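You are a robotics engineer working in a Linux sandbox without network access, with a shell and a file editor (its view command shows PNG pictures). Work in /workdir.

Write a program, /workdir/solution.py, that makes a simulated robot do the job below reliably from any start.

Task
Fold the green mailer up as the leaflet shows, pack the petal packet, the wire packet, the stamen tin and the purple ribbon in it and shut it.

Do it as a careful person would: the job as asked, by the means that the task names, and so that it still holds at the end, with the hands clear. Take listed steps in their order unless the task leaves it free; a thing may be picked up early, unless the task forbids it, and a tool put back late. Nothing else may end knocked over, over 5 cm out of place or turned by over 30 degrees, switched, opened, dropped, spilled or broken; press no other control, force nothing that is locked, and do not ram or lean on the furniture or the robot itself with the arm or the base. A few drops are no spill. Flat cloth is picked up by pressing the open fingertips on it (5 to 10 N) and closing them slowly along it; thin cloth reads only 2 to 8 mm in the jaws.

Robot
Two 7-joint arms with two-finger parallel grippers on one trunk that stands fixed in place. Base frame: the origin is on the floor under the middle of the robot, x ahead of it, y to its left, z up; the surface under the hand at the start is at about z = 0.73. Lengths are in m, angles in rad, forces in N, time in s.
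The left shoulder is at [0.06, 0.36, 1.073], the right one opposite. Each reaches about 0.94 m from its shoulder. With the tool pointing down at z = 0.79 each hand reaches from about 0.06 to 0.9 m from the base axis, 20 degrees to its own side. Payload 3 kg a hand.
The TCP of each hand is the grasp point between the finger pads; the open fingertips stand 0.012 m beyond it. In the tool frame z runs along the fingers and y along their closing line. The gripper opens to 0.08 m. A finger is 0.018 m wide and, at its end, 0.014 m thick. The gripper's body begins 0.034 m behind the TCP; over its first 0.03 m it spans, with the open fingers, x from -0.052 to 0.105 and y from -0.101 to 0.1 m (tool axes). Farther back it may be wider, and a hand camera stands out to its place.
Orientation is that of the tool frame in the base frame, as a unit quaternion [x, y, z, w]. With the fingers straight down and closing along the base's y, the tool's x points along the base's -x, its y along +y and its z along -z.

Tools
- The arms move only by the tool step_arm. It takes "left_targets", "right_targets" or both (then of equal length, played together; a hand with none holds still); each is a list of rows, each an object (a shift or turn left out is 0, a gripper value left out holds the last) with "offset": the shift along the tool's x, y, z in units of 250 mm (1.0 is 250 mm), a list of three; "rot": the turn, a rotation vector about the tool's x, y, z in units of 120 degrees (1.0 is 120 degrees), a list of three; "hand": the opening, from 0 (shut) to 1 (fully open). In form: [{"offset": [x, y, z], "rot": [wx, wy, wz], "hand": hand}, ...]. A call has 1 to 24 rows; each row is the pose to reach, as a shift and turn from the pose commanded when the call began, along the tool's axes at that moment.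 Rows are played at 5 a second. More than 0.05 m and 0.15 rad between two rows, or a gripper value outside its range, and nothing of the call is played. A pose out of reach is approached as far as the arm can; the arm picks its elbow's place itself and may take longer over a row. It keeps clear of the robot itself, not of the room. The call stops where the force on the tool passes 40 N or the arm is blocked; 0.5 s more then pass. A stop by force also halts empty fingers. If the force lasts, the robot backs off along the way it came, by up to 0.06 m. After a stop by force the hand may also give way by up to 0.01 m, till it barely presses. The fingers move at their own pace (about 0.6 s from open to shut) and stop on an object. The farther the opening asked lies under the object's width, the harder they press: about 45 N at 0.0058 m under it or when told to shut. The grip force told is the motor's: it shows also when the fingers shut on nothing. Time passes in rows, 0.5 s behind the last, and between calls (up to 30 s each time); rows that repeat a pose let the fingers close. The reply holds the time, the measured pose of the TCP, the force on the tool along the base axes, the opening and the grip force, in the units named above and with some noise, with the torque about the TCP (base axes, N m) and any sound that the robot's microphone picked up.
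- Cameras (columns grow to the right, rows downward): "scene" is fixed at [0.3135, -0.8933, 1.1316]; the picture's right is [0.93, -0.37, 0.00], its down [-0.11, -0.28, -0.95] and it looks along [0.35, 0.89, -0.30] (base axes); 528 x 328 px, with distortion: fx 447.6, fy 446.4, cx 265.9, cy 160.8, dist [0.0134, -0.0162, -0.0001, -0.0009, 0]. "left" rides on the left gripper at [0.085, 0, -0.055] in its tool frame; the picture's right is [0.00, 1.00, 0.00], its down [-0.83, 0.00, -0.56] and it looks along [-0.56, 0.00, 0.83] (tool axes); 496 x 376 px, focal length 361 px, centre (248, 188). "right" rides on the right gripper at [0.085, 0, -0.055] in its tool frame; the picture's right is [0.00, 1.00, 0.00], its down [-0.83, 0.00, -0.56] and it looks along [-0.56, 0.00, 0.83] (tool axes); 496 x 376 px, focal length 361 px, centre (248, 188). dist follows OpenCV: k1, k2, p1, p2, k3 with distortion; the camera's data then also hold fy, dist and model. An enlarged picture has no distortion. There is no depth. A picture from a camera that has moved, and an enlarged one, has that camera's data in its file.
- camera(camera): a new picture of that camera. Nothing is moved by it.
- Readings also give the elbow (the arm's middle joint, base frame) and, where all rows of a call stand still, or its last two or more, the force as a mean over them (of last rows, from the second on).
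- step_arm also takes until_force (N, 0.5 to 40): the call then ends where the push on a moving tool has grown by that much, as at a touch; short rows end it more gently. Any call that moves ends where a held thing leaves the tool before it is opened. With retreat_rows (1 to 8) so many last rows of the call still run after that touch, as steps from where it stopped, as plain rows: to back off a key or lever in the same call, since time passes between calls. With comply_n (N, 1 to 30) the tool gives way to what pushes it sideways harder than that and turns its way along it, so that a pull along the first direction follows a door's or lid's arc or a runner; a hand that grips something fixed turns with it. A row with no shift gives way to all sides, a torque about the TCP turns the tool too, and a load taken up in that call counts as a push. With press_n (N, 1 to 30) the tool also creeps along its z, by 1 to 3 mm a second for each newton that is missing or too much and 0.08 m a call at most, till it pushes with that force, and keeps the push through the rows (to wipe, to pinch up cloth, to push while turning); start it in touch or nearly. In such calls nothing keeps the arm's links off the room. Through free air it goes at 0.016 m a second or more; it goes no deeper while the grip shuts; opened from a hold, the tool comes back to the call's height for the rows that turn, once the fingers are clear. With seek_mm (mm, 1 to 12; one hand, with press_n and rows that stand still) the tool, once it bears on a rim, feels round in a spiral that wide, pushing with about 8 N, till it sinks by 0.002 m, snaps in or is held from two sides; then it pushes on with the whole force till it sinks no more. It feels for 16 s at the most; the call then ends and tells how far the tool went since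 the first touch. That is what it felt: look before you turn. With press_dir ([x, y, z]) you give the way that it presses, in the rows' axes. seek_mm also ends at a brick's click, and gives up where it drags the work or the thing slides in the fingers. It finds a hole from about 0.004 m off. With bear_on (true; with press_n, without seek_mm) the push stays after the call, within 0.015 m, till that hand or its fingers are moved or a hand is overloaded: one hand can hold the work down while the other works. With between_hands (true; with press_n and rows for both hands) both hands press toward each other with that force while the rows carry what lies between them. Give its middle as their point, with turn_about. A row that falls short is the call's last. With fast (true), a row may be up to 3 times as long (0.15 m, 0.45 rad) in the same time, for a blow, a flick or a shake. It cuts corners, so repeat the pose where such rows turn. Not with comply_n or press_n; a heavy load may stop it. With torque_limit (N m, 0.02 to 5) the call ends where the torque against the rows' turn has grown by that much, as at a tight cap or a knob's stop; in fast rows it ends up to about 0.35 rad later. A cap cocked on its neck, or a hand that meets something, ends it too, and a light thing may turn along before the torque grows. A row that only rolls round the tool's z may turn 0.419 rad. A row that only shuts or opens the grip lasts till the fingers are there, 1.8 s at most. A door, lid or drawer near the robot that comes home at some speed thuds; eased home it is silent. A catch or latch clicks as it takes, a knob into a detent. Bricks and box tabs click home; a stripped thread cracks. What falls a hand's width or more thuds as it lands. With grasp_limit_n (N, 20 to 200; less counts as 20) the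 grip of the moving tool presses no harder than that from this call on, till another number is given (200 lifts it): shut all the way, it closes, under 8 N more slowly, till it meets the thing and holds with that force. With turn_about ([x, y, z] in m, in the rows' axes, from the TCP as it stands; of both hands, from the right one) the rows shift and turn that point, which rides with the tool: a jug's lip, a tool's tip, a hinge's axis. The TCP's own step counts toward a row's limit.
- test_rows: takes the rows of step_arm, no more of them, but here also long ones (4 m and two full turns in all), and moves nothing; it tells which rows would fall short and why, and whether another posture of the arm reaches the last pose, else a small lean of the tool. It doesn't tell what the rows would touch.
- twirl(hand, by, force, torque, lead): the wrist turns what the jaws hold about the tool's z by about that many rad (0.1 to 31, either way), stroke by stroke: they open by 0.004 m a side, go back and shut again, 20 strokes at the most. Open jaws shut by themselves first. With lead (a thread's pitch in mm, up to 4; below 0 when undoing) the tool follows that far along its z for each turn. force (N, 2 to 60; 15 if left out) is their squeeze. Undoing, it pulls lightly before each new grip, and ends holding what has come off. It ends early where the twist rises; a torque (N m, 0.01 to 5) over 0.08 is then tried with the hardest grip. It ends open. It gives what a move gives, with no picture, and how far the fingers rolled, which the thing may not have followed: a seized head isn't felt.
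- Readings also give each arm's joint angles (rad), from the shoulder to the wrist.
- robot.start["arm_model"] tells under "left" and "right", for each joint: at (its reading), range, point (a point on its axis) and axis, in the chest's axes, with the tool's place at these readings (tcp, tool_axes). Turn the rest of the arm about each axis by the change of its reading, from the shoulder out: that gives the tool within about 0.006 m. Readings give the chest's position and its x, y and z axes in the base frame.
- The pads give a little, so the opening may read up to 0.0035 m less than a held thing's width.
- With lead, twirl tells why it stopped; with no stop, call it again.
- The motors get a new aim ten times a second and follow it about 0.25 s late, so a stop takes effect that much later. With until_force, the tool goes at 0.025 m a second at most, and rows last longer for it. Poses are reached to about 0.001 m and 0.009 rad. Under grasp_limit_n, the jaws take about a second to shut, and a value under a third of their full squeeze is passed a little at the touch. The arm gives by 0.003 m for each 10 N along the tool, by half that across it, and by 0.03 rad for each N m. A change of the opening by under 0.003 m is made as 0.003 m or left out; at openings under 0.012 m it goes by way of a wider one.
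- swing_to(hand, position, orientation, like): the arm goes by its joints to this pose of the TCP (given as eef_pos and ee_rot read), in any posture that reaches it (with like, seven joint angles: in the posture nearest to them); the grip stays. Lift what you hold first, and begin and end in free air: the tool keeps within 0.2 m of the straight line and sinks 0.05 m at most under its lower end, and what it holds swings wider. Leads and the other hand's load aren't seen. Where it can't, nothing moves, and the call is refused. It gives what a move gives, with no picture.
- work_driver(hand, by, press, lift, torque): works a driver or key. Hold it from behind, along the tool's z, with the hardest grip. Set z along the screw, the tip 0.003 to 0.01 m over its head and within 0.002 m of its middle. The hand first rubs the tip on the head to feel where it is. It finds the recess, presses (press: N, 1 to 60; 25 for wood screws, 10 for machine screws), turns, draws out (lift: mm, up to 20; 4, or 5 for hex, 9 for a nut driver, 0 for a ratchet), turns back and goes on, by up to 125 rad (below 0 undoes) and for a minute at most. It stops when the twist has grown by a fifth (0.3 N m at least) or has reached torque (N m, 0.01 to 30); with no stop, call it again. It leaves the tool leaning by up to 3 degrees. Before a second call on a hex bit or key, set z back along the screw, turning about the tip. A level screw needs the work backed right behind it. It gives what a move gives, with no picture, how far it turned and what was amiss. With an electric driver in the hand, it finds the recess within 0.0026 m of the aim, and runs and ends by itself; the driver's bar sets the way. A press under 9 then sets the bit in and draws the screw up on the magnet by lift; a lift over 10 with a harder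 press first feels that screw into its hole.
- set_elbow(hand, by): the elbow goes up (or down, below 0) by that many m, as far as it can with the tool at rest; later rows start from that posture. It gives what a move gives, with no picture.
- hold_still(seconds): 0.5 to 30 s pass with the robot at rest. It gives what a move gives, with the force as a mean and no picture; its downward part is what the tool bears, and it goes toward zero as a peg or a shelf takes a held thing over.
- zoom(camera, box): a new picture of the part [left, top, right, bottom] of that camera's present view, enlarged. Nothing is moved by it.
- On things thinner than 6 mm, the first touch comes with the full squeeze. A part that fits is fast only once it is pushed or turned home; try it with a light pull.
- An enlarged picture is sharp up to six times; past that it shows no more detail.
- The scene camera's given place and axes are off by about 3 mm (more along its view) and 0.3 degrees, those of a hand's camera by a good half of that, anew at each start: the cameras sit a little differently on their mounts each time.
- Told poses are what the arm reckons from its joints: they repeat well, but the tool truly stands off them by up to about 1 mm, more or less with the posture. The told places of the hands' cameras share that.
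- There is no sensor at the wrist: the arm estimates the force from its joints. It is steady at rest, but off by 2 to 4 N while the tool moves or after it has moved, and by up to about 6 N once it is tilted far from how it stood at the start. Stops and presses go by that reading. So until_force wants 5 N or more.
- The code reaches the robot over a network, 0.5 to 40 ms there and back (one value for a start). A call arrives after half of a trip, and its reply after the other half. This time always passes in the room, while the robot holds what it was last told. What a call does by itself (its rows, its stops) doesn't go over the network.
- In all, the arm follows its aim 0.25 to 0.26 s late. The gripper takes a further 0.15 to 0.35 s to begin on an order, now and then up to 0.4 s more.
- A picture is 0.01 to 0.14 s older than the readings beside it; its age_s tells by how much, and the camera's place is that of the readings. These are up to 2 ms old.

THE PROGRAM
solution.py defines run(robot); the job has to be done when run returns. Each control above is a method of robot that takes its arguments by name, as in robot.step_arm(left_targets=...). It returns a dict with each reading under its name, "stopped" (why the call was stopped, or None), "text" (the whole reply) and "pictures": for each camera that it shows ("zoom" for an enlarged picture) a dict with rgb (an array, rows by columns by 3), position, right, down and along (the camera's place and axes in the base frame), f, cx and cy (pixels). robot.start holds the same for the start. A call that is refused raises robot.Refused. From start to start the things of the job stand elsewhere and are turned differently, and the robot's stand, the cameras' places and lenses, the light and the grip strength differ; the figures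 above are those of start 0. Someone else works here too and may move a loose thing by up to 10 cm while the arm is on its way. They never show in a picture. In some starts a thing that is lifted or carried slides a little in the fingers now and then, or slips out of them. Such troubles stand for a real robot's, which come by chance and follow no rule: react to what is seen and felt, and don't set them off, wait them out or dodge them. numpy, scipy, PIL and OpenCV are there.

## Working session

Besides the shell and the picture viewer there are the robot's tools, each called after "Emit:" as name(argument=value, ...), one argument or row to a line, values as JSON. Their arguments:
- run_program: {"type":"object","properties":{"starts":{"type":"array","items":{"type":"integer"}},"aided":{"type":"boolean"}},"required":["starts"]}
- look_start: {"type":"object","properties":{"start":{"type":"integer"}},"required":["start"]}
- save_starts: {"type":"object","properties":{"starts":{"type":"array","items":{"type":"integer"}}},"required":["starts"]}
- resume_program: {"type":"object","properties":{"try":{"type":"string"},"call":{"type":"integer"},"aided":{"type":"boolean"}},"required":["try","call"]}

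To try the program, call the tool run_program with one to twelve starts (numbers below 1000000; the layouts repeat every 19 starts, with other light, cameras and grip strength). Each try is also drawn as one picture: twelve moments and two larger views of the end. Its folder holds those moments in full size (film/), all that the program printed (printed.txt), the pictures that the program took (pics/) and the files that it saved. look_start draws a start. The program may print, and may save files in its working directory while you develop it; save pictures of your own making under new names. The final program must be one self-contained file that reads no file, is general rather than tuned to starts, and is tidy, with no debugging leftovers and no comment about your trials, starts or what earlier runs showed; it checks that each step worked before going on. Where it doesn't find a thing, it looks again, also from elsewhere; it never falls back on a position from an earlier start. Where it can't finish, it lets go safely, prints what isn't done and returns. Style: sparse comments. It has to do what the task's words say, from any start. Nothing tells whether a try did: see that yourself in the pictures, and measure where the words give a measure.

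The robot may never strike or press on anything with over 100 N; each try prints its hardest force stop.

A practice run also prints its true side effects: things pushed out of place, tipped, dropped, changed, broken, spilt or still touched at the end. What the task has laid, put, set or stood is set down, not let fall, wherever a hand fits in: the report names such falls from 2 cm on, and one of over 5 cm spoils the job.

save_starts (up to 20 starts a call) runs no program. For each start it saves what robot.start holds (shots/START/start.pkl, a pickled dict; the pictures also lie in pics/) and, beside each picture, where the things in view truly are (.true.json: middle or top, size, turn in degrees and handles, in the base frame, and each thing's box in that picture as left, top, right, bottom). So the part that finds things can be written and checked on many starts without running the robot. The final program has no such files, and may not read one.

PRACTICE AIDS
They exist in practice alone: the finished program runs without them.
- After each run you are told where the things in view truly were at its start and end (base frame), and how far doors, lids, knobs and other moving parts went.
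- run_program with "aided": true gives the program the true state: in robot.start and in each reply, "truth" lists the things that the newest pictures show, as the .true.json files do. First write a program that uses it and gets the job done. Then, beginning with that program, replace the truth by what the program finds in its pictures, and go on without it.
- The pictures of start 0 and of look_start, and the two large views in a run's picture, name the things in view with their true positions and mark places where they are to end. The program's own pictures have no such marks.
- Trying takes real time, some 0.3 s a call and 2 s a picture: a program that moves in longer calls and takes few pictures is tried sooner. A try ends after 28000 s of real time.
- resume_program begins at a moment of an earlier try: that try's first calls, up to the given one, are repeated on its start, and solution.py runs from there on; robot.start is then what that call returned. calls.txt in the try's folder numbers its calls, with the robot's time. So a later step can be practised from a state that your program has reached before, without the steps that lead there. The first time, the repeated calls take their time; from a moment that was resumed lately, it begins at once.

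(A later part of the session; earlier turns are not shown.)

```bash
cd /workdir; ls; ls dev; wc -l dev/*.py; cat dev/b; diff /tmp/dev_087/flow.py dev/flow.py | head -400
```

```text
__pycache__
dev
pics
runs
shots
solution.py
start0
t45.png
aid.py
b
core.py
dl
drift.py
dry.py
ev
eyes.py
flow.py
full
geo.py
job.py
kin.py
last
leaflets.json
lg
main.py
mk
mkdrop
model.py
off.py
old
ortho.png
pinchstat.py
poses.json
sheet
sub.py
sv.py
v1.py
v2.py
v3.py
v4.py
v5.py
v6.py
v7.py
v8.py
warn
  138 dev/aid.py
  209 dev/core.py
   11 dev/drift.py
   35 dev/dry.py
  301 dev/eyes.py
  284 dev/flow.py
   99 dev/geo.py
  446 dev/job.py
   48 dev/kin.py
   75 dev/main.py
   56 dev/model.py
   11 dev/off.py
   16 dev/pinchstat.py
    2 dev/sub.py
   45 dev/sv.py
   20 dev/v1.py
    8 dev/v2.py
    4 dev/v3.py
   16 dev/v4.py
   23 dev/v5.py
    9 dev/v6.py
   38 dev/v7.py
   10 dev/v8.py
 1904 total
#!/bin/bash
# b            -> dev build (logging only);  b final -> clean build;  b RUN CALL extra.py -> resume build with saved state
cd /workdir; (cat dev/core.py; echo; cat dev/model.py dev/eyes.py; echo; echo; cat dev/job.py dev/flow.py; if [ "$1" != final ]; then cat dev/aid.py; fi
if [ -n "$2" ]; then python3 -c "
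import pickle,glob
print('STATE=',repr(pickle.load(open(glob.glob('runs/$1')[0]+'/state%03d.pkl'%$2,'rb'))).replace('np.float64',''))"; cat $3; fi) > solution.py; python3 -m py_compile solution.py
11a12,13
>         if round_one and top[2] > TABLE + WALL:
>             off = -bearing
34a37,42
>     def perched(self, view, item):
>         """The item, if it lies on top of the tray's left wall."""
>         seen = sight(view, item, TABLE + WALL)
>         if seen and (abs((seen.centre - self.box.origin) @ self.box.axes - (0, 92, 0))[:2] < (60, 16)).all():
>             return seen
> 
38c46
<             seen = sight(view, item)
---
>             seen = self.perched(view, item) or sight(view, item)
45c53,54
<                 before, seen = seen, sight(self.view('left'), item)
---
>                 view = self.view('left')
>                 before, seen = seen, self.perched(view, item) or sight(view, item)
97,98c106,107
<         self.go(25., hold=[now._replace(p=vec(now.p[0], min(now.p[1], 180), height)),
<                            held._replace(p=vec(berth.p[0] - 12, berth.p[1], height)), shifted(berth, -6, 0, 45)])
---
>         self.go(25., hold=[now._replace(p=vec(-12, min(now.p[1], 180), height)),
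>                            held._replace(p=vec(-8, berth.p[1], height)), shifted(berth, -4, 0, 45)])
101,106c110,116
<     def missing(self):
<         """Looks down into the tray and names the things that are not in it."""
<         self.travel({'left': self.to_base(place((-110, 20, 300), attitude(0), 80, CAMERA))})
<         view = self.view('left')
< 
<         def inside(outline):
---
>     def look_down(self, v):
>         self.travel({'left': self.to_base(place((-110, v, 300), attitude(0), 80, CAMERA))})
>         return self.view('left')
> 
>     def patch(self, view, item, within):
>         """The item's outline in the mailer's frame, if its middle lies within these bounds."""
>         for outline in blobs(view, item):
108c118,123
<             return (abs(ground.mean(0)) < (52, 84)).all() and cv2.contourArea(ground.astype(np.float32)) > 150
---
>             if (abs(ground.mean(0)) < within).all() and cv2.contourArea(ground.astype(np.float32)) > 150:
>                 return ground
> 
>     def missing(self):
>         view = self.look_down(20)
>         return [name for name, item in ITEMS.items() if self.patch(view, item, INSIDE) is None]
110c125,147
<         return [name for name, item in ITEMS.items() if not any(map(inside, blobs(view, item)))]
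---
>     def draw_clear(self, item):
>         """A thing that has fallen by a wall, inside or out, is drawn away from it with the shut fingertips."""
>         for _ in range(3):
>             view = self.look_down(85)
>             patch = self.patch(view, item, (120, 205))
>             if patch is None or self.perched(view, item):
>                 return
>             low, high = np.minimum(patch.min(0), patch.max(0) - item.size[1]), patch.max(0)
>             middle = (low + high) / 2
>             if middle[1] < 92:
>                 by = np.maximum((-46, -73) - low, 0) + np.minimum((55, 73) - high, 0)
>                 above = place((*middle.clip((-42, -62), (5, 62)), 66), attitude(0, -8))
>             else:
>                 by = vec(0, 230 - middle[1])
>                 above = place((*middle.clip((-120, 114), (5, 205)), 66), attitude(0, -8, 25))
>             if np.linalg.norm(by) < 5:
>                 return
>             self.go(hold=self.over('hold', above, 130))
>             self.lower(self.to_base(at_height(above, 12)), 54)
>             self.press('hold', 12, way=-UP)
>             self.go(12., hold=[shifted(self.aim('hold'), *by, 0)])
>             self.go(hold=[shifted(self.aim('hold'), -10, 0, 110)])
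>             self.look()
137a175,184
>     def manages(self, name, stroke, expected=()):
>         """Tries a step; after a setback, frees the hands and finds the mailer anew."""
>         try:
>             stroke()
>             return True
>         except Setback as setback:
>             print('trying to %s: %s' % (name, setback))
>             self.back_off()
>             self.look(expected)
> 
145,152c192,193
<             try:
<                 stroke()
<                 self.check_hold()
<                 self.look(expected)
<             except Setback as setback:
<                 print('trying to %s: %s' % (name, setback))
<                 self.back_off()
<                 self.look(expected)
---
>             if self.manages(name, stroke, expected):
>                 self.manages(name, lambda: self.look(expected), expected)
198,203c239,240
<             try:
<                 self.put_in(ITEMS[name], tries[name])
<             except Setback as setback:
<                 print('trying to pack the %s: %s' % (name, setback))
<                 self.back_off()
<                 self.look()
---
>             if not self.manages('pack the ' + name, lambda: self.put_in(ITEMS[name], tries[name])):
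>                 self.manages('free the ' + name, lambda: self.draw_clear(ITEMS[name]))
```

```bash
cd /workdir; cat dev/core.py dev/model.py dev/eyes.py
```

```text
"""Fold the green mailer, pack the four things into it and shut it.

Lengths are in mm and angles in degrees. The mailer's frame has its origin on the table under the middle of
the floor panel, u toward the lid, v to the left and z up.
"""
import re
from collections import Counter, namedtuple
from copy import deepcopy
from itertools import product

import cv2
import numpy as np
from scipy import ndimage
from scipy.optimize import least_squares
from scipy.spatial.transform import Rotation

HANDS = ('left', 'right')
DOWN = np.diag([-1., 1., -1.])
MIRROR = np.diag([1., -1., 1.])
UP = np.array([0., 0., 1.])
CARD = 3.
TABLE = 730.
WALL = 58.
CAMERA = (85, 0, -55)
GIVE = np.array([.15, .15, .3])
SHOULDERS = {'left': np.array([60., 360., 1073.]), 'right': np.array([60., -360., 1073.])}
POSTURES = {'left': np.array([.4, 0, .1, 2.1, .3, .9, -1.2]), 'right': np.array([-.5, 0, .1, 2.2, .3, 1.1, -2.1])}

Pose = namedtuple('Pose', 'p R gap')


class Setback(Exception):
    """A step did not have its effect."""


class Stuck(Setback):
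    """An arm cannot follow its way."""


def vec(*a):
    return np.array(a, float)


def cs(angle):
    return np.cos(np.radians(angle)), np.sin(np.radians(angle))


def turn(axis, angle):
    x, y, z = axis
    K = np.array([[0, -z, y], [z, 0, -x], [-y, x, 0.]])
    c, s = cs(angle)
    return np.eye(3) + s * K + (1 - c) * K @ K


def attitude(yaw, back=0., left=0.):
    """Fingers down, camera toward -u, then turned by yaw and leant with the wrist toward +u and +v."""
    return turn((0, 1, 0), back) @ turn((1, 0, 0), -left) @ turn(UP, yaw) @ DOWN


def place(point, R, gap=0., spot=(0, 0, 12)):
    """The pose that brings a spot of the tool to a point."""
    return Pose(vec(*point) - R @ vec(*spot), R, gap)


def shifted(pose, *by, gap=None):
    return Pose(pose.p + vec(*by), pose.R, pose.gap if gap is None else gap)


def drawn_back(pose, by, gap=None):
    return shifted(pose, *(-by * pose.R[:, 2]), gap=gap)


def tip_corners(pose, fingers=(1, -1)):
    corners = [(x, f * (pose.gap / 2 + y), z) for f in fingers for y in (0, 13)
               for x, z in ((-9, 8), (-6, 12), (6, 12), (9, 8))]
    return pose.p + np.array(corners) @ pose.R.T


def hand_blocks(pose):
    """The corners of the blocks that a hand fills: fingers, body, camera and wrist."""
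    half = pose.gap / 2
    spans = [((-11, 11), (s * half, s * (half + 27)), (-34, 13)) for s in (1, -1)]
    spans += [((-55, 32), (-105, 105), (-110, -32)), ((25, 115), (-16, 16), (-85, -40)),
              ((-75, 75), (-95, 95), (-330, -100))]
    return [pose.p + np.array(list(product(*span))) @ pose.R.T for span in spans]


def against(pose, point, normal, fingers=(1, -1)):
    """The pose moved along a plane's normal until the fingertips just touch the plane."""
    return shifted(pose, *(-((tip_corners(pose, fingers) - point) @ normal).min() * normal))


def at_height(pose, z):
    return against(pose, z * UP, UP)


def lean_and_yaw(R, hand):
    """Splits an attitude, with the yaw counted within the range of that hand's wrist."""
    axis = np.cross(UP, -R[:, 2])
    size = np.linalg.norm(axis)
    lean = axis * np.arctan2(size, -R[2, 2]) / max(size, 1e-9)
    flat = Rotation.from_rotvec(-lean).as_matrix() @ R @ DOWN
    middle = -80 if hand == 'left' else 70
    return lean, (np.degrees(np.arctan2(flat[1, 0], flat[0, 0])) - middle + 180) % 360 - 180 + middle


class Arms:
    """The robot's two hands, in the base frame."""

    def __init__(self, robot):
        self.robot = robot
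        self.reply = robot.start
        self.clicks = 0
        self.aim = {h: self.pose(h) for h in HANDS}

    def call(self, control, **arguments):
        try:
            reply = getattr(self.robot, control)(**arguments)
        except self.robot.Refused as refusal:
            raise Setback('%s was refused: %s' % (control, refusal)) from None
        if 'left_eef_pos' in reply:
            self.reply = reply
            self.clicks += bool(re.search('heard: .*click', reply['text']))
        return reply

    def pose(self, hand):
        r = self.reply
        return Pose(vec(*r[hand + '_eef_pos']) * 1e3, Rotation.from_quat(r[hand + '_ee_rot']).as_matrix(),
                    r[hand + '_gripper_width'] * 1e3)

    def force(self, hand):
        return vec(*self.reply[hand + '_contact_force'])

    def joints(self, hand):
        return vec(*self.reply[hand + '_joint angles'])

    def check(self, hand, slack=9):
        if np.linalg.norm(self.aim[hand].p - self.pose(hand).p) > slack + .5 * np.linalg.norm(self.force(hand)):
            raise Setback('the %s hand fell short' % hand)

    def swing(self, hand, pose, like):
        try:
            self.call('swing_to', hand=hand, position=(pose.p / 1e3).tolist(),
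                      orientation=Rotation.from_matrix(pose.R).as_quat().tolist(), like=like.tolist())
        except Setback:
            return
        self.aim[hand] = pose

    def unwind(self, hand, pose):
        """Untwists an arm that has wound itself up on its way to a pose in free air, and takes up any miss."""
        joints, easy = self.joints(hand), POSTURES[hand]
        if abs(joints - easy)[[2, 4]].max() > .45 and self.pose(hand).p[2] > TABLE + 130:
            self.swing(hand, pose, np.r_[easy[:6], joints[6]])
        self.check(hand)
        aim, pose = self.aim[hand], self.pose(hand)
        if np.linalg.norm(aim.p - pose.p) > 1.6 or Rotation.from_matrix(aim.R.T @ pose.R).magnitude() > .012:
            self.aim[hand] = pose._replace(gap=aim.gap)

    def wait(self, seconds):
        self.call('hold_still', seconds=seconds)

    def rows(self, hand, way, step):
        rows, last = [], self.aim[hand]
        for pose in way:
            (lean0, yaw0), (lean1, yaw1) = lean_and_yaw(last.R, hand), lean_and_yaw(pose.R, hand)
            angle = np.hypot(np.degrees(np.linalg.norm(lean1 - lean0)), yaw1 - yaw0)
            n = max(1, int(np.ceil(max(np.linalg.norm(pose.p - last.p) / step, angle / 8) - .01)))
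            for t in np.arange(1, n + 1) / n:
                R = Rotation.from_rotvec(lean0 + t * (lean1 - lean0)).as_matrix() @ turn(UP, yaw0 + t * (yaw1 - yaw0))
                rows.append(Pose(last.p + t * (pose.p - last.p), R @ DOWN, last.gap + t * (pose.gap - last.gap)))
            last = pose
        return rows

    def move(self, ways, step=45., slips=False, exact=True, **options):
        """Plays each hand's list of poses; raises Setback where a hand is stopped or falls far short."""
        hitches, n = 0, np.inf
        while any(ways.values()):
            plan = {h: self.rows(h, way, step) for h, way in ways.items()}
            before, n = n, max(map(len, plan.values()))
            hitches += n >= before
            if hitches > 4:
                raise Stuck('an arm cannot follow its way')
            plan = {h: rows + rows[-1:] * (n - len(rows)) for h, rows in plan.items()}
            targets = {}
            for h, rows in plan.items():
                p, R, _ = self.aim[h]
                targets[h + '_targets'] = [
                    {'offset': (R.T @ (row.p - p) / 250).tolist(),
                     'rot': (np.degrees(Rotation.from_matrix(R.T @ row.R).as_rotvec()) / 120).tolist(),
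                     'hand': float(np.clip(row.gap / 80, 0, 1))} for row in rows[:22]]
            reply = self.call('step_arm', **targets, **options)
            stopped, short = reply['stopped'], dict(re.findall(r'(\w+) hand out of reach.*?row (\d+)', reply['text']))
            row = re.search(r'row (\d+)', stopped or '')
            played = min(n, 22, *map(int, short.values()), int(row[1]) if row else n)
            for h, rows in plan.items():
                self.aim[h] = rows[played - 1]
                if exact and not stopped:
                    self.check(h, 25 if h in short else 9)
            for h in short:
                p, R, _ = self.pose(h)
                self.aim[h] = Pose(p - R @ (GIVE * (self.force(h) @ R)), R, self.aim[h].gap)
            if stopped:
                for h in HANDS if 'now the measured' in stopped else plan:
                    self.aim[h] = self.pose(h)._replace(gap=self.aim[h].gap)
                if not slips or 'held thing left' not in stopped:
                    raise Setback('a hand was stopped: ' + stopped[:90])
                played -= 1
            ways = {h: rows[played:] for h, rows in plan.items()}

EAR = [(59.5, 92.5), (112, 92.5), (111, 119), (96.5, 145), (64, 145), (59.5, 140)]
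WING = [(117.5, 84.5), (217.5, 84.5), (200.5, 133.5), (164, 133.5), (143, 121), (127, 108), (119, 95)]
TUCK = [(224, -80), (254, -80), (265, -77), (273, -69), (276, -58), (276, 58), (273, 69), (265, 77), (254, 80),
        (224, 80)]
INNER = [(-54, 160.5), (54, 160.5), (50.5, 217), (-50.5, 217)]
Panel = namedtuple('Panel', 'parent hinge outward outline')
Item = namedtuple('Item', 'hues saturation size band berth roll pitch')
ITEMS = {'petal packet': Item((338, 370), .45, (70, 45, 18), 18, (-2, -50), 20, 8),
         'wire packet': Item((203, 232), .45, (85, 26, 17), 17, (0, 52), -10, 8),
         'stamen tin': Item((42, 68), .62, (44, 44, 18), 5, (17, 14), 0, 17),
         'purple ribbon': Item((250, 290), .3, (40, 40, 18), 18, (-26, -2), 0, 8)}
INSIDE = (52, 84)
LOCKED = {'outer': 89.5, 'top': 88, 'inner': 92, 'front ear': 89.5, 'back ear': 89.5}


def oblong(u0, u1, v0, v1):
    return [(u0, v0), (u1, v0), (u1, v1), (u0, v1)]


def blank_panels():
    panels = {'floor': (None, 0, (1, 0), oblong(-56.5, 56.5, -96, 96)),
              'front': ('floor', 56.5, (-1, 0), oblong(-114.5, -56.5, -92.5, 92.5)),
              'back': ('floor', 56.5, (1, 0), oblong(56.5, 114.5, -92.5, 92.5)),
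              'lid': ('back', 114.5, (1, 0), oblong(114.5, 224, -84.5, 84.5)),
              'tuck': ('lid', 224, (1, 0), TUCK)}
    for side, s in zip(HANDS, (1, -1)):
        for name, parent, hinge, outline in (
                ('front ear', 'front', 92.5, [(-u, v) for u, v in EAR]), ('back ear', 'back', 92.5, EAR),
                ('wing', 'lid', 84.5, WING), ('outer', 'floor', 96, oblong(-57, 57, 99, 154)),
                ('top', side + ' outer', 154, oblong(-54, 54, 154, 160.5)), ('inner', side + ' top', 160.5, INNER)):
            panels[side + ' ' + name] = (parent, hinge, (0, s), [(u, v * s) for u, v in outline])
    return {name: Panel(parent, hinge, vec(*out, 0), np.array(outline, float))
            for name, (parent, hinge, out, outline) in panels.items()}


PANELS = blank_panels()


def panel_frames(folds):
    """For each panel, the turn and shift that take its flat (u, v, 0) to the mailer's frame."""
    frames = {'floor': (np.eye(3), CARD / 2 * UP)}
    for name, panel in PANELS.items():
        if panel.parent:
            R0, t0 = frames[panel.parent]
            R = turn(np.cross(panel.outward, UP), folds.get(name, 0))
            hinge = panel.hinge * panel.outward
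            frames[name] = R0 @ R, t0 + R0 @ (hinge - R @ hinge)
    return frames


def on_panel(name, folds, u, v, inward=0.):
    """A point of a panel, and the normal of the panel's outer face."""
    R, t = panel_frames(folds)[name]
    return R @ vec(u, v, inward) + t, -R[:, 2]


def flat_map():
    """Which panel lies at each mm of the flat blank."""
    index = np.full((600, 600), -1, np.int32)
    for i, panel in enumerate(PANELS.values()):
        cv2.fillPoly(index, [np.round(panel.outline[:, ::-1] + 300).astype(np.int32)], i)
    return index


FLAT = flat_map()


def panel_at(points):
    u, v = np.clip(points[..., :2] + 300.5, 0, 599).astype(int).T
    return FLAT[u, v]


def rim_samples():
    """Points along the panels' edges: panel, place, outward direction and whether the edge is a cut one."""
    samples = []
    for i, panel in enumerate(PANELS.values()):
        for a, b in zip(panel.outline, np.roll(panel.outline, -1, 0)):
            length = np.linalg.norm(b - a)
            out = vec(b[1] - a[1], a[0] - b[0], 0) / length
            out *= np.sign(out[:2] @ (a - panel.outline.mean(0)))
            n = max(1, round(length / 6))
            samples += [(i, vec(*(a + (b - a) * t), 0), out) for t in (np.arange(n) + .5) / n]
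    panel, point, out = map(np.array, zip(*samples))
    return panel, point, out, panel_at(point + 4 * out) < 0


RIM_PANEL, RIM_POINT, RIM_OUT, RIM_CUT = rim_samples()


class View:
    """A picture with its camera; mount is the camera's small shift and turn on its bracket."""

    def __init__(self, picture, mount=None, hands=()):
        self.told = vec(*picture['position']) * 1e3, np.array([picture[k] for k in ('right', 'down', 'along')])
        self.f, self.centre = picture['f'], vec(picture['cx'], picture['cy']) - .5
        self.mount = np.zeros(6) if mount is None else mount
        rgb = cv2.GaussianBlur(picture['rgb'].astype(np.float32), (0, 0), .7)
        pixels = rgb[::4, ::4].reshape(-1, 3)
        grey = pixels[(pixels.min(1) > np.maximum(60, .72 * pixels.max(1))) & (pixels.max(1) < 250)]
        if len(grey) > 200:
            rgb /= np.median(grey / grey.mean(1, keepdims=True), 0)
        self.rgb = rgb
        red, green, blue = cv2.split(rgb)
        self.tint = green - red
        self.green = np.clip((np.minimum(self.tint, 2 * (green - blue)) / (green + red + 12) - .05) / .07, 0, 1)
        self.clear = np.pad(np.ones(np.subtract(red.shape, 10), np.uint8), 5)
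        position, axes = self.camera()
        for block in (block for pose in hands for block in hand_blocks(pose)):
            if ((block - position) @ axes[2]).min() > 10:
                hull = cv2.convexHull(self.project(block).astype(np.int32))
                cv2.fillConvexPoly(self.clear, hull, 0)
                cv2.polylines(self.clear, [hull], True, 0, 8)

    def camera(self):
        position, axes = self.told
        return position + self.mount[:3] @ axes, Rotation.from_rotvec(self.mount[3:] / 573).as_matrix() @ axes

    def project(self, points):
        position, axes = self.camera()
        d = (points - position) @ axes.T
        return self.f * d[..., :2] / np.maximum(d[..., 2:], 1) + self.centre

    def on_level(self, pixels, z):
        position, axes = self.camera()
        rays = np.insert((pixels - self.centre) / self.f, 2, 1, -1) @ axes
        return position + rays * (z - position[2]) / np.minimum(rays[..., 2:], -1e-3)

    def shows(self, pixels):
        """Whether these pixels are in the picture and clear of the hands."""
        index = pixels.clip(0, np.subtract(self.clear.shape[::-1], 1)).astype(int)
        return self.clear[index[..., 1], index[..., 0]] > 0


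def sample(image, pixels):
    return ndimage.map_coordinates(image, np.moveaxis(pixels[..., ::-1], -1, 0), order=1, mode='nearest')


class Mailer:
    def __init__(self, origin, heading):
        self.origin, self.heading = vec(*origin), heading
        self.folds = dict.fromkeys(list(PANELS)[1:], 0.)

    @property
    def axes(self):
        return turn(UP, self.heading)

    def frames(self):
        R, t = map(np.array, zip(*panel_frames(self.folds).values()))
        return self.axes @ R, self.origin + t @ self.axes.T

    def outline(self, view):
        """The edge points that show against something not green: panel, flat place, pixel and outward direction."""
        R, t = self.frames()
        eye, turned = view.camera()[0], R[RIM_PANEL]
        points = np.einsum('nij,nj->ni', turned, RIM_POINT) + t[RIM_PANEL]
        rays = (points - eye) / np.linalg.norm(points - eye, axis=1, keepdims=True)
        facing, out = (rays * turned[:, :, 2]).sum(1), np.einsum('nij,nj->ni', turned, RIM_OUT)
        lift = -np.sign(facing)[:, None] * CARD / 2
        points += lift * turned[:, :, 2]
        across = np.cross(np.cross(turned[:, :, 2], out), rays)
        across *= np.sign((across * out).sum(1, keepdims=True)) / (np.linalg.norm(across, axis=1, keepdims=True) + 1e-9)
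        hidden, backed = np.zeros((2, len(points)), bool)
        for i in range(len(R)):
            a = (eye - t[i]) @ R[i]
            for probe, flags, depth in ((points - across, hidden, 1), (points + 4 * across, backed, 9)):
                b = (probe - t[i]) @ R[i]
                s = a[2] / (a[2] - b[:, 2] + 1e-9)
                flags |= (s > 0) & (s < depth) & (panel_at(a + s[:, None] * (b - a)) == i) & (RIM_PANEL != i)
        pixels = view.project(points)
        brown = RIM_CUT & ((out * rays).sum(1) < -.55)
        keep = ~hidden & (~backed | brown) & (abs(facing) > .11) & view.shows(pixels)
        normals = (view.project(points + across) - pixels)[keep]
        return (RIM_PANEL[keep], (RIM_POINT + lift * UP)[keep], pixels[keep],
                normals / np.linalg.norm(normals, axis=1, keepdims=True))

    def agreement(self, views):
        """How many edge points should show, and how many do; a camera not yet trued up is given more slack."""
        due = seen = 0
        for view in views:
            _, _, pixels, normals = self.outline(view)
            due += len(pixels)
            seen += np.isfinite(nearest_edge(view, pixels, normals, 2.5 if view.mount.any() else 8)).sum()
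        return due, seen

    def mismatch(self, views):
        """How many pixels are green outside the model, or not green inside it."""
        total, outlines = 0, [panel.outline @ R[:, :2].T + t for panel, R, t in zip(PANELS.values(), *self.frames())]
        for view in views:
            covered = np.zeros_like(view.clear)
            for outline in outlines:
                cv2.fillPoly(covered, [(view.project(outline) * 8).astype(np.int32)], 1, shift=3)
            total += (abs(covered - view.green) * view.clear).sum()
        return total

    def search(self, views, reach, swing):
        """Moves the model to where most of it lies on green."""
        R, t = self.frames()
        inner = (RIM_POINT - 7 * RIM_OUT)[::4]
        points = np.einsum('nij,nj->ni', R[RIM_PANEL[::4]], inner) + t[RIM_PANEL[::4]] - self.origin
        images = [cv2.GaussianBlur(view.green, (0, 0), 3) for view in views]
        best = vec(0, 0, 0)
        for reach, swing, step in ((reach, swing, 14), (15, 6, 3)):
            steps = np.arange(-reach, reach + 1, step)
            shifts = np.stack(np.meshgrid(steps + best[0], steps + best[1], [0]), -1).reshape(-1, 1, 3)
            scores = []
            for angle in np.arange(-swing, swing + 1, step * .4) + best[2]:
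                score = 0
                for view, image in zip(views, images):
                    pixels = view.project(self.origin + shifts + points @ turn(UP, angle).T)
                    score += np.where(view.shows(pixels), sample(image, pixels), .6).sum(1)
                scores.append((score.max(), *shifts[score.argmax(), 0, :2], angle))
            best = vec(*max(scores)[1:])
        self.origin, self.heading = self.origin + (*best[:2], 0), self.heading + best[2]

    def loose(self):
        """The folds that may give: all but those of a side that lies flat or is locked, and of a shut lid."""
        firm = [side + ' ' + part for side in HANDS for part in LOCKED
                if self.folds[side + ' outer'] > 85 or self.folds[side + ' outer'] < 8 and 'ear' not in part]
        if self.folds['lid'] > 85:
            firm += ['lid', 'tuck', 'left wing', 'right wing']
        return [name for name in self.folds if name not in firm]

    def scan(self, views, name):
        """Tries a fold at all its angles, or a side in all its states, and keeps the best; the expected wins a tie."""
        side, _, part = name.partition(' ')
        if part == 'outer':
            states = [(a, a / 12, a / 12) for a in range(0, 61, 5)] + [(a, 35, 70) for a in range(35, 61, 5)]
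            options = [{side + ' ' + n: a for n, a in zip(LOCKED, state)} for state in states + [LOCKED.values()]]
        else:
            options = [{name: a} for a in range(-70 if part == 'back ear' else -6, 91 if name == 'lid' else 121, 4)]
        before, costs = self.folds, []
        for option in options:
            self.folds = before | option
            costs.append(self.mismatch(views) + 2 * abs(option[name] - before[name]))
        self.folds = before | options[int(np.argmin(costs))]

    def refound(self, views, doubtful):
        """The mailer as the views show it, looked for ever farther from where it was; None if they don't."""
        for reach, swing in ((0, 0), (28, 11), (140, 45)):
            box = deepcopy(self)
            if reach:
                box.search(views, reach, swing)
            box.fit(views)
            for name in doubtful:
                box.scan(views, name)
            box.fit(views, box.loose())
            due, seen = box.agreement(views)
            if seen > max(45, .77 * due):
                return box

    def fit(self, views, free=(), mounts=()):
        """Least squares on the edges, over the pose, the free folds and the given cameras' mounts."""
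        first = np.r_[self.origin[:2], self.heading, [self.folds[name] for name in free], np.ravel(mounts)]
        centre, slack = first.copy(), np.full(len(first), 4.)
        centre[3 + len(free):], slack[3 + len(free):] = 0, .6

        def adopt(x):
            self.origin, self.heading = vec(*x[:2], self.origin[2]), x[2]
            self.folds.update(zip(free, x[3:]))
            for mount, values in zip(mounts, x[3 + len(free):].reshape(-1, 6)):
                mount[:] = values

        def misses(x):
            adopt(x)
            R, t = self.frames()
            return np.concatenate([
                ((view.project(np.einsum('nij,nj->ni', R[panel], flat) + t[panel]) - edges) * normals).sum(1)
                for view, panel, flat, edges, normals in matches])

        x = first
        for reach in (10, 8, 6, 4, 3, 3):
            matches = []
            for view in views:
                panel, flat, pixels, normals = self.outline(view)
                offset = nearest_edge(view, pixels, normals, reach)
                ok = ~np.isnan(offset)
                matches.append((view, panel[ok], flat[ok], (pixels + offset[:, None] * normals)[ok], normals[ok]))
            miss = misses(x)
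            slopes = np.array([misses(x + .01 * e) - miss for e in np.eye(len(x))]).T * 100
            weights = 1 / (1 + (miss / (.35 * reach)) ** 2)
            x = x - np.linalg.solve(slopes.T * weights @ slopes + np.diag(1 / slack ** 2),
                                    slopes.T * weights @ miss + (x - centre) / slack ** 2)
            adopt(x)


def nearest_edge(view, pixels, normals, reach):
    """How far out along each normal the green ends, or nan."""
    steps = np.arange(-reach - 2, reach + 2.1, .5)
    line = pixels[:, None] + steps[:, None] * normals[:, None]
    green, tint = sample(view.green, line), sample(view.tint, line)
    fall = tint[:, 2:-6] - tint[:, 6:-2]
    peak = (fall >= np.roll(fall, 1, 1)) & (fall >= np.roll(fall, -1, 1)) & (green[:, :-8] - green[:, 8:] > .5)
    peak[:, [0, -1]] = False
    best = np.where(peak, abs(steps[4:-4]), 99).argmin(1).clip(1, fall.shape[1] - 2)
    rows = np.arange(len(best))
    a, b, c = (fall[rows, best + k] for k in (-1, 0, 1))
    return np.where(peak.any(1), steps[best + 4] + .25 * (a - c) / np.minimum(a - 2 * b + c, -1e-3), np.nan)


Sighting = namedtuple('Sighting', 'misfit centre yaw size corners')
COMPASS = np.array(cs(np.arange(0, 360, 15))).T


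def blobs(view, item):
    """The outlines of the patches in an item's colour, then of paler ones, such as glare leaves."""
    hue, saturation, value = cv2.split(cv2.cvtColor(view.rgb, cv2.COLOR_RGB2HSV))
    low, high = item.hues
    for share, margin in ((1, 0), (.8, 3), (.6, 7)):
        hued = (hue - low - margin) % 360 < high - low - margin
        mask = (hued & (saturation > share * item.saturation) & (value > 14)).astype(np.uint8)
        mask = cv2.morphologyEx(mask, cv2.MORPH_OPEN, np.ones((3, 3)))
        mask = cv2.morphologyEx(mask, cv2.MORPH_CLOSE, np.ones((5, 5)))
        outlines = cv2.findContours(mask, cv2.RETR_EXTERNAL, cv2.CHAIN_APPROX_NONE)[0]
        for outline in sorted(outlines, key=cv2.contourArea)[:-4:-1]:
            if cv2.contourArea(outline) > 100:
                yield outline[:, 0].astype(float)


def sight(view, item, rest=TABLE):
    """Fits the item's shape, lying flat or on its side, to the patches of its colour; None if it fits none."""
    length, width, height = item.size
    if length == width:
        shape = np.array([(*p, height / 2 - depth) for p in COMPASS * length / 2 for depth in (0, item.band)])
    else:
        shape = np.array([vec(*signs) * (vec(*item.size) / 2 - bevel) for signs in product((1, -1), repeat=3)
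                          for bevel in 1.5 * (1 - np.eye(3))])
    found = []
    for outline, order in product(blobs(view, item), ([0, 1, 2], [0, 2, 1])):
        extreme = outline[(outline @ COMPASS.T).argmax(0)]
        whole, size = view.shows(extreme), vec(*item.size)[order]
        level = rest + CARD + size[2] / 2
        ground = view.on_level(outline, level)[:, :2]
        if whole.sum() < 8 or np.ptp(ground, axis=0).max() > 3 * length:
            continue

        def corners(x):
            return x[:3] + shape[:, order] @ turn(UP, x[3]).T

        def misses(x):
            return ((view.project(corners(x)) @ COMPASS.T).max(0) - (extreme * COMPASS).sum(1) - 1)[whole]

        for yaw in (0,) if size[0] == size[1] else range(0, 360 if item.band < height else 180, 60):
            guess, slack = vec(*ground.mean(0), level, yaw), vec(99, 99, 3, 180)
            fit = least_squares(misses, guess, bounds=(guess - slack, guess + slack), max_nfev=20)
            scale = np.linalg.norm(fit.x[:3] - view.camera()[0]) / view.f
            misfit = scale * np.sqrt(2 * fit.cost / whole.sum()) + 1 - whole.mean() + (size[2] != height)
            found.append(Sighting(misfit, fit.x[:3], fit.x[3], size, corners(fit.x)))
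        if min(seen.misfit for seen in found) < 1:
            break
    return min((s for s in found if s.misfit < 4), key=lambda s: s.misfit, default=None)


def lies_as_seen(view, item, seen):
    """Whether an item between the fingers has its near end where it was sighted."""
    near = COMPASS[COMPASS[:, 1] < -.6].T
    due = (view.project(seen.corners) @ near).max(0)
    return any(abs((outline @ near).max(0) - due).max() < 40 for outline in blobs(view, item))
```

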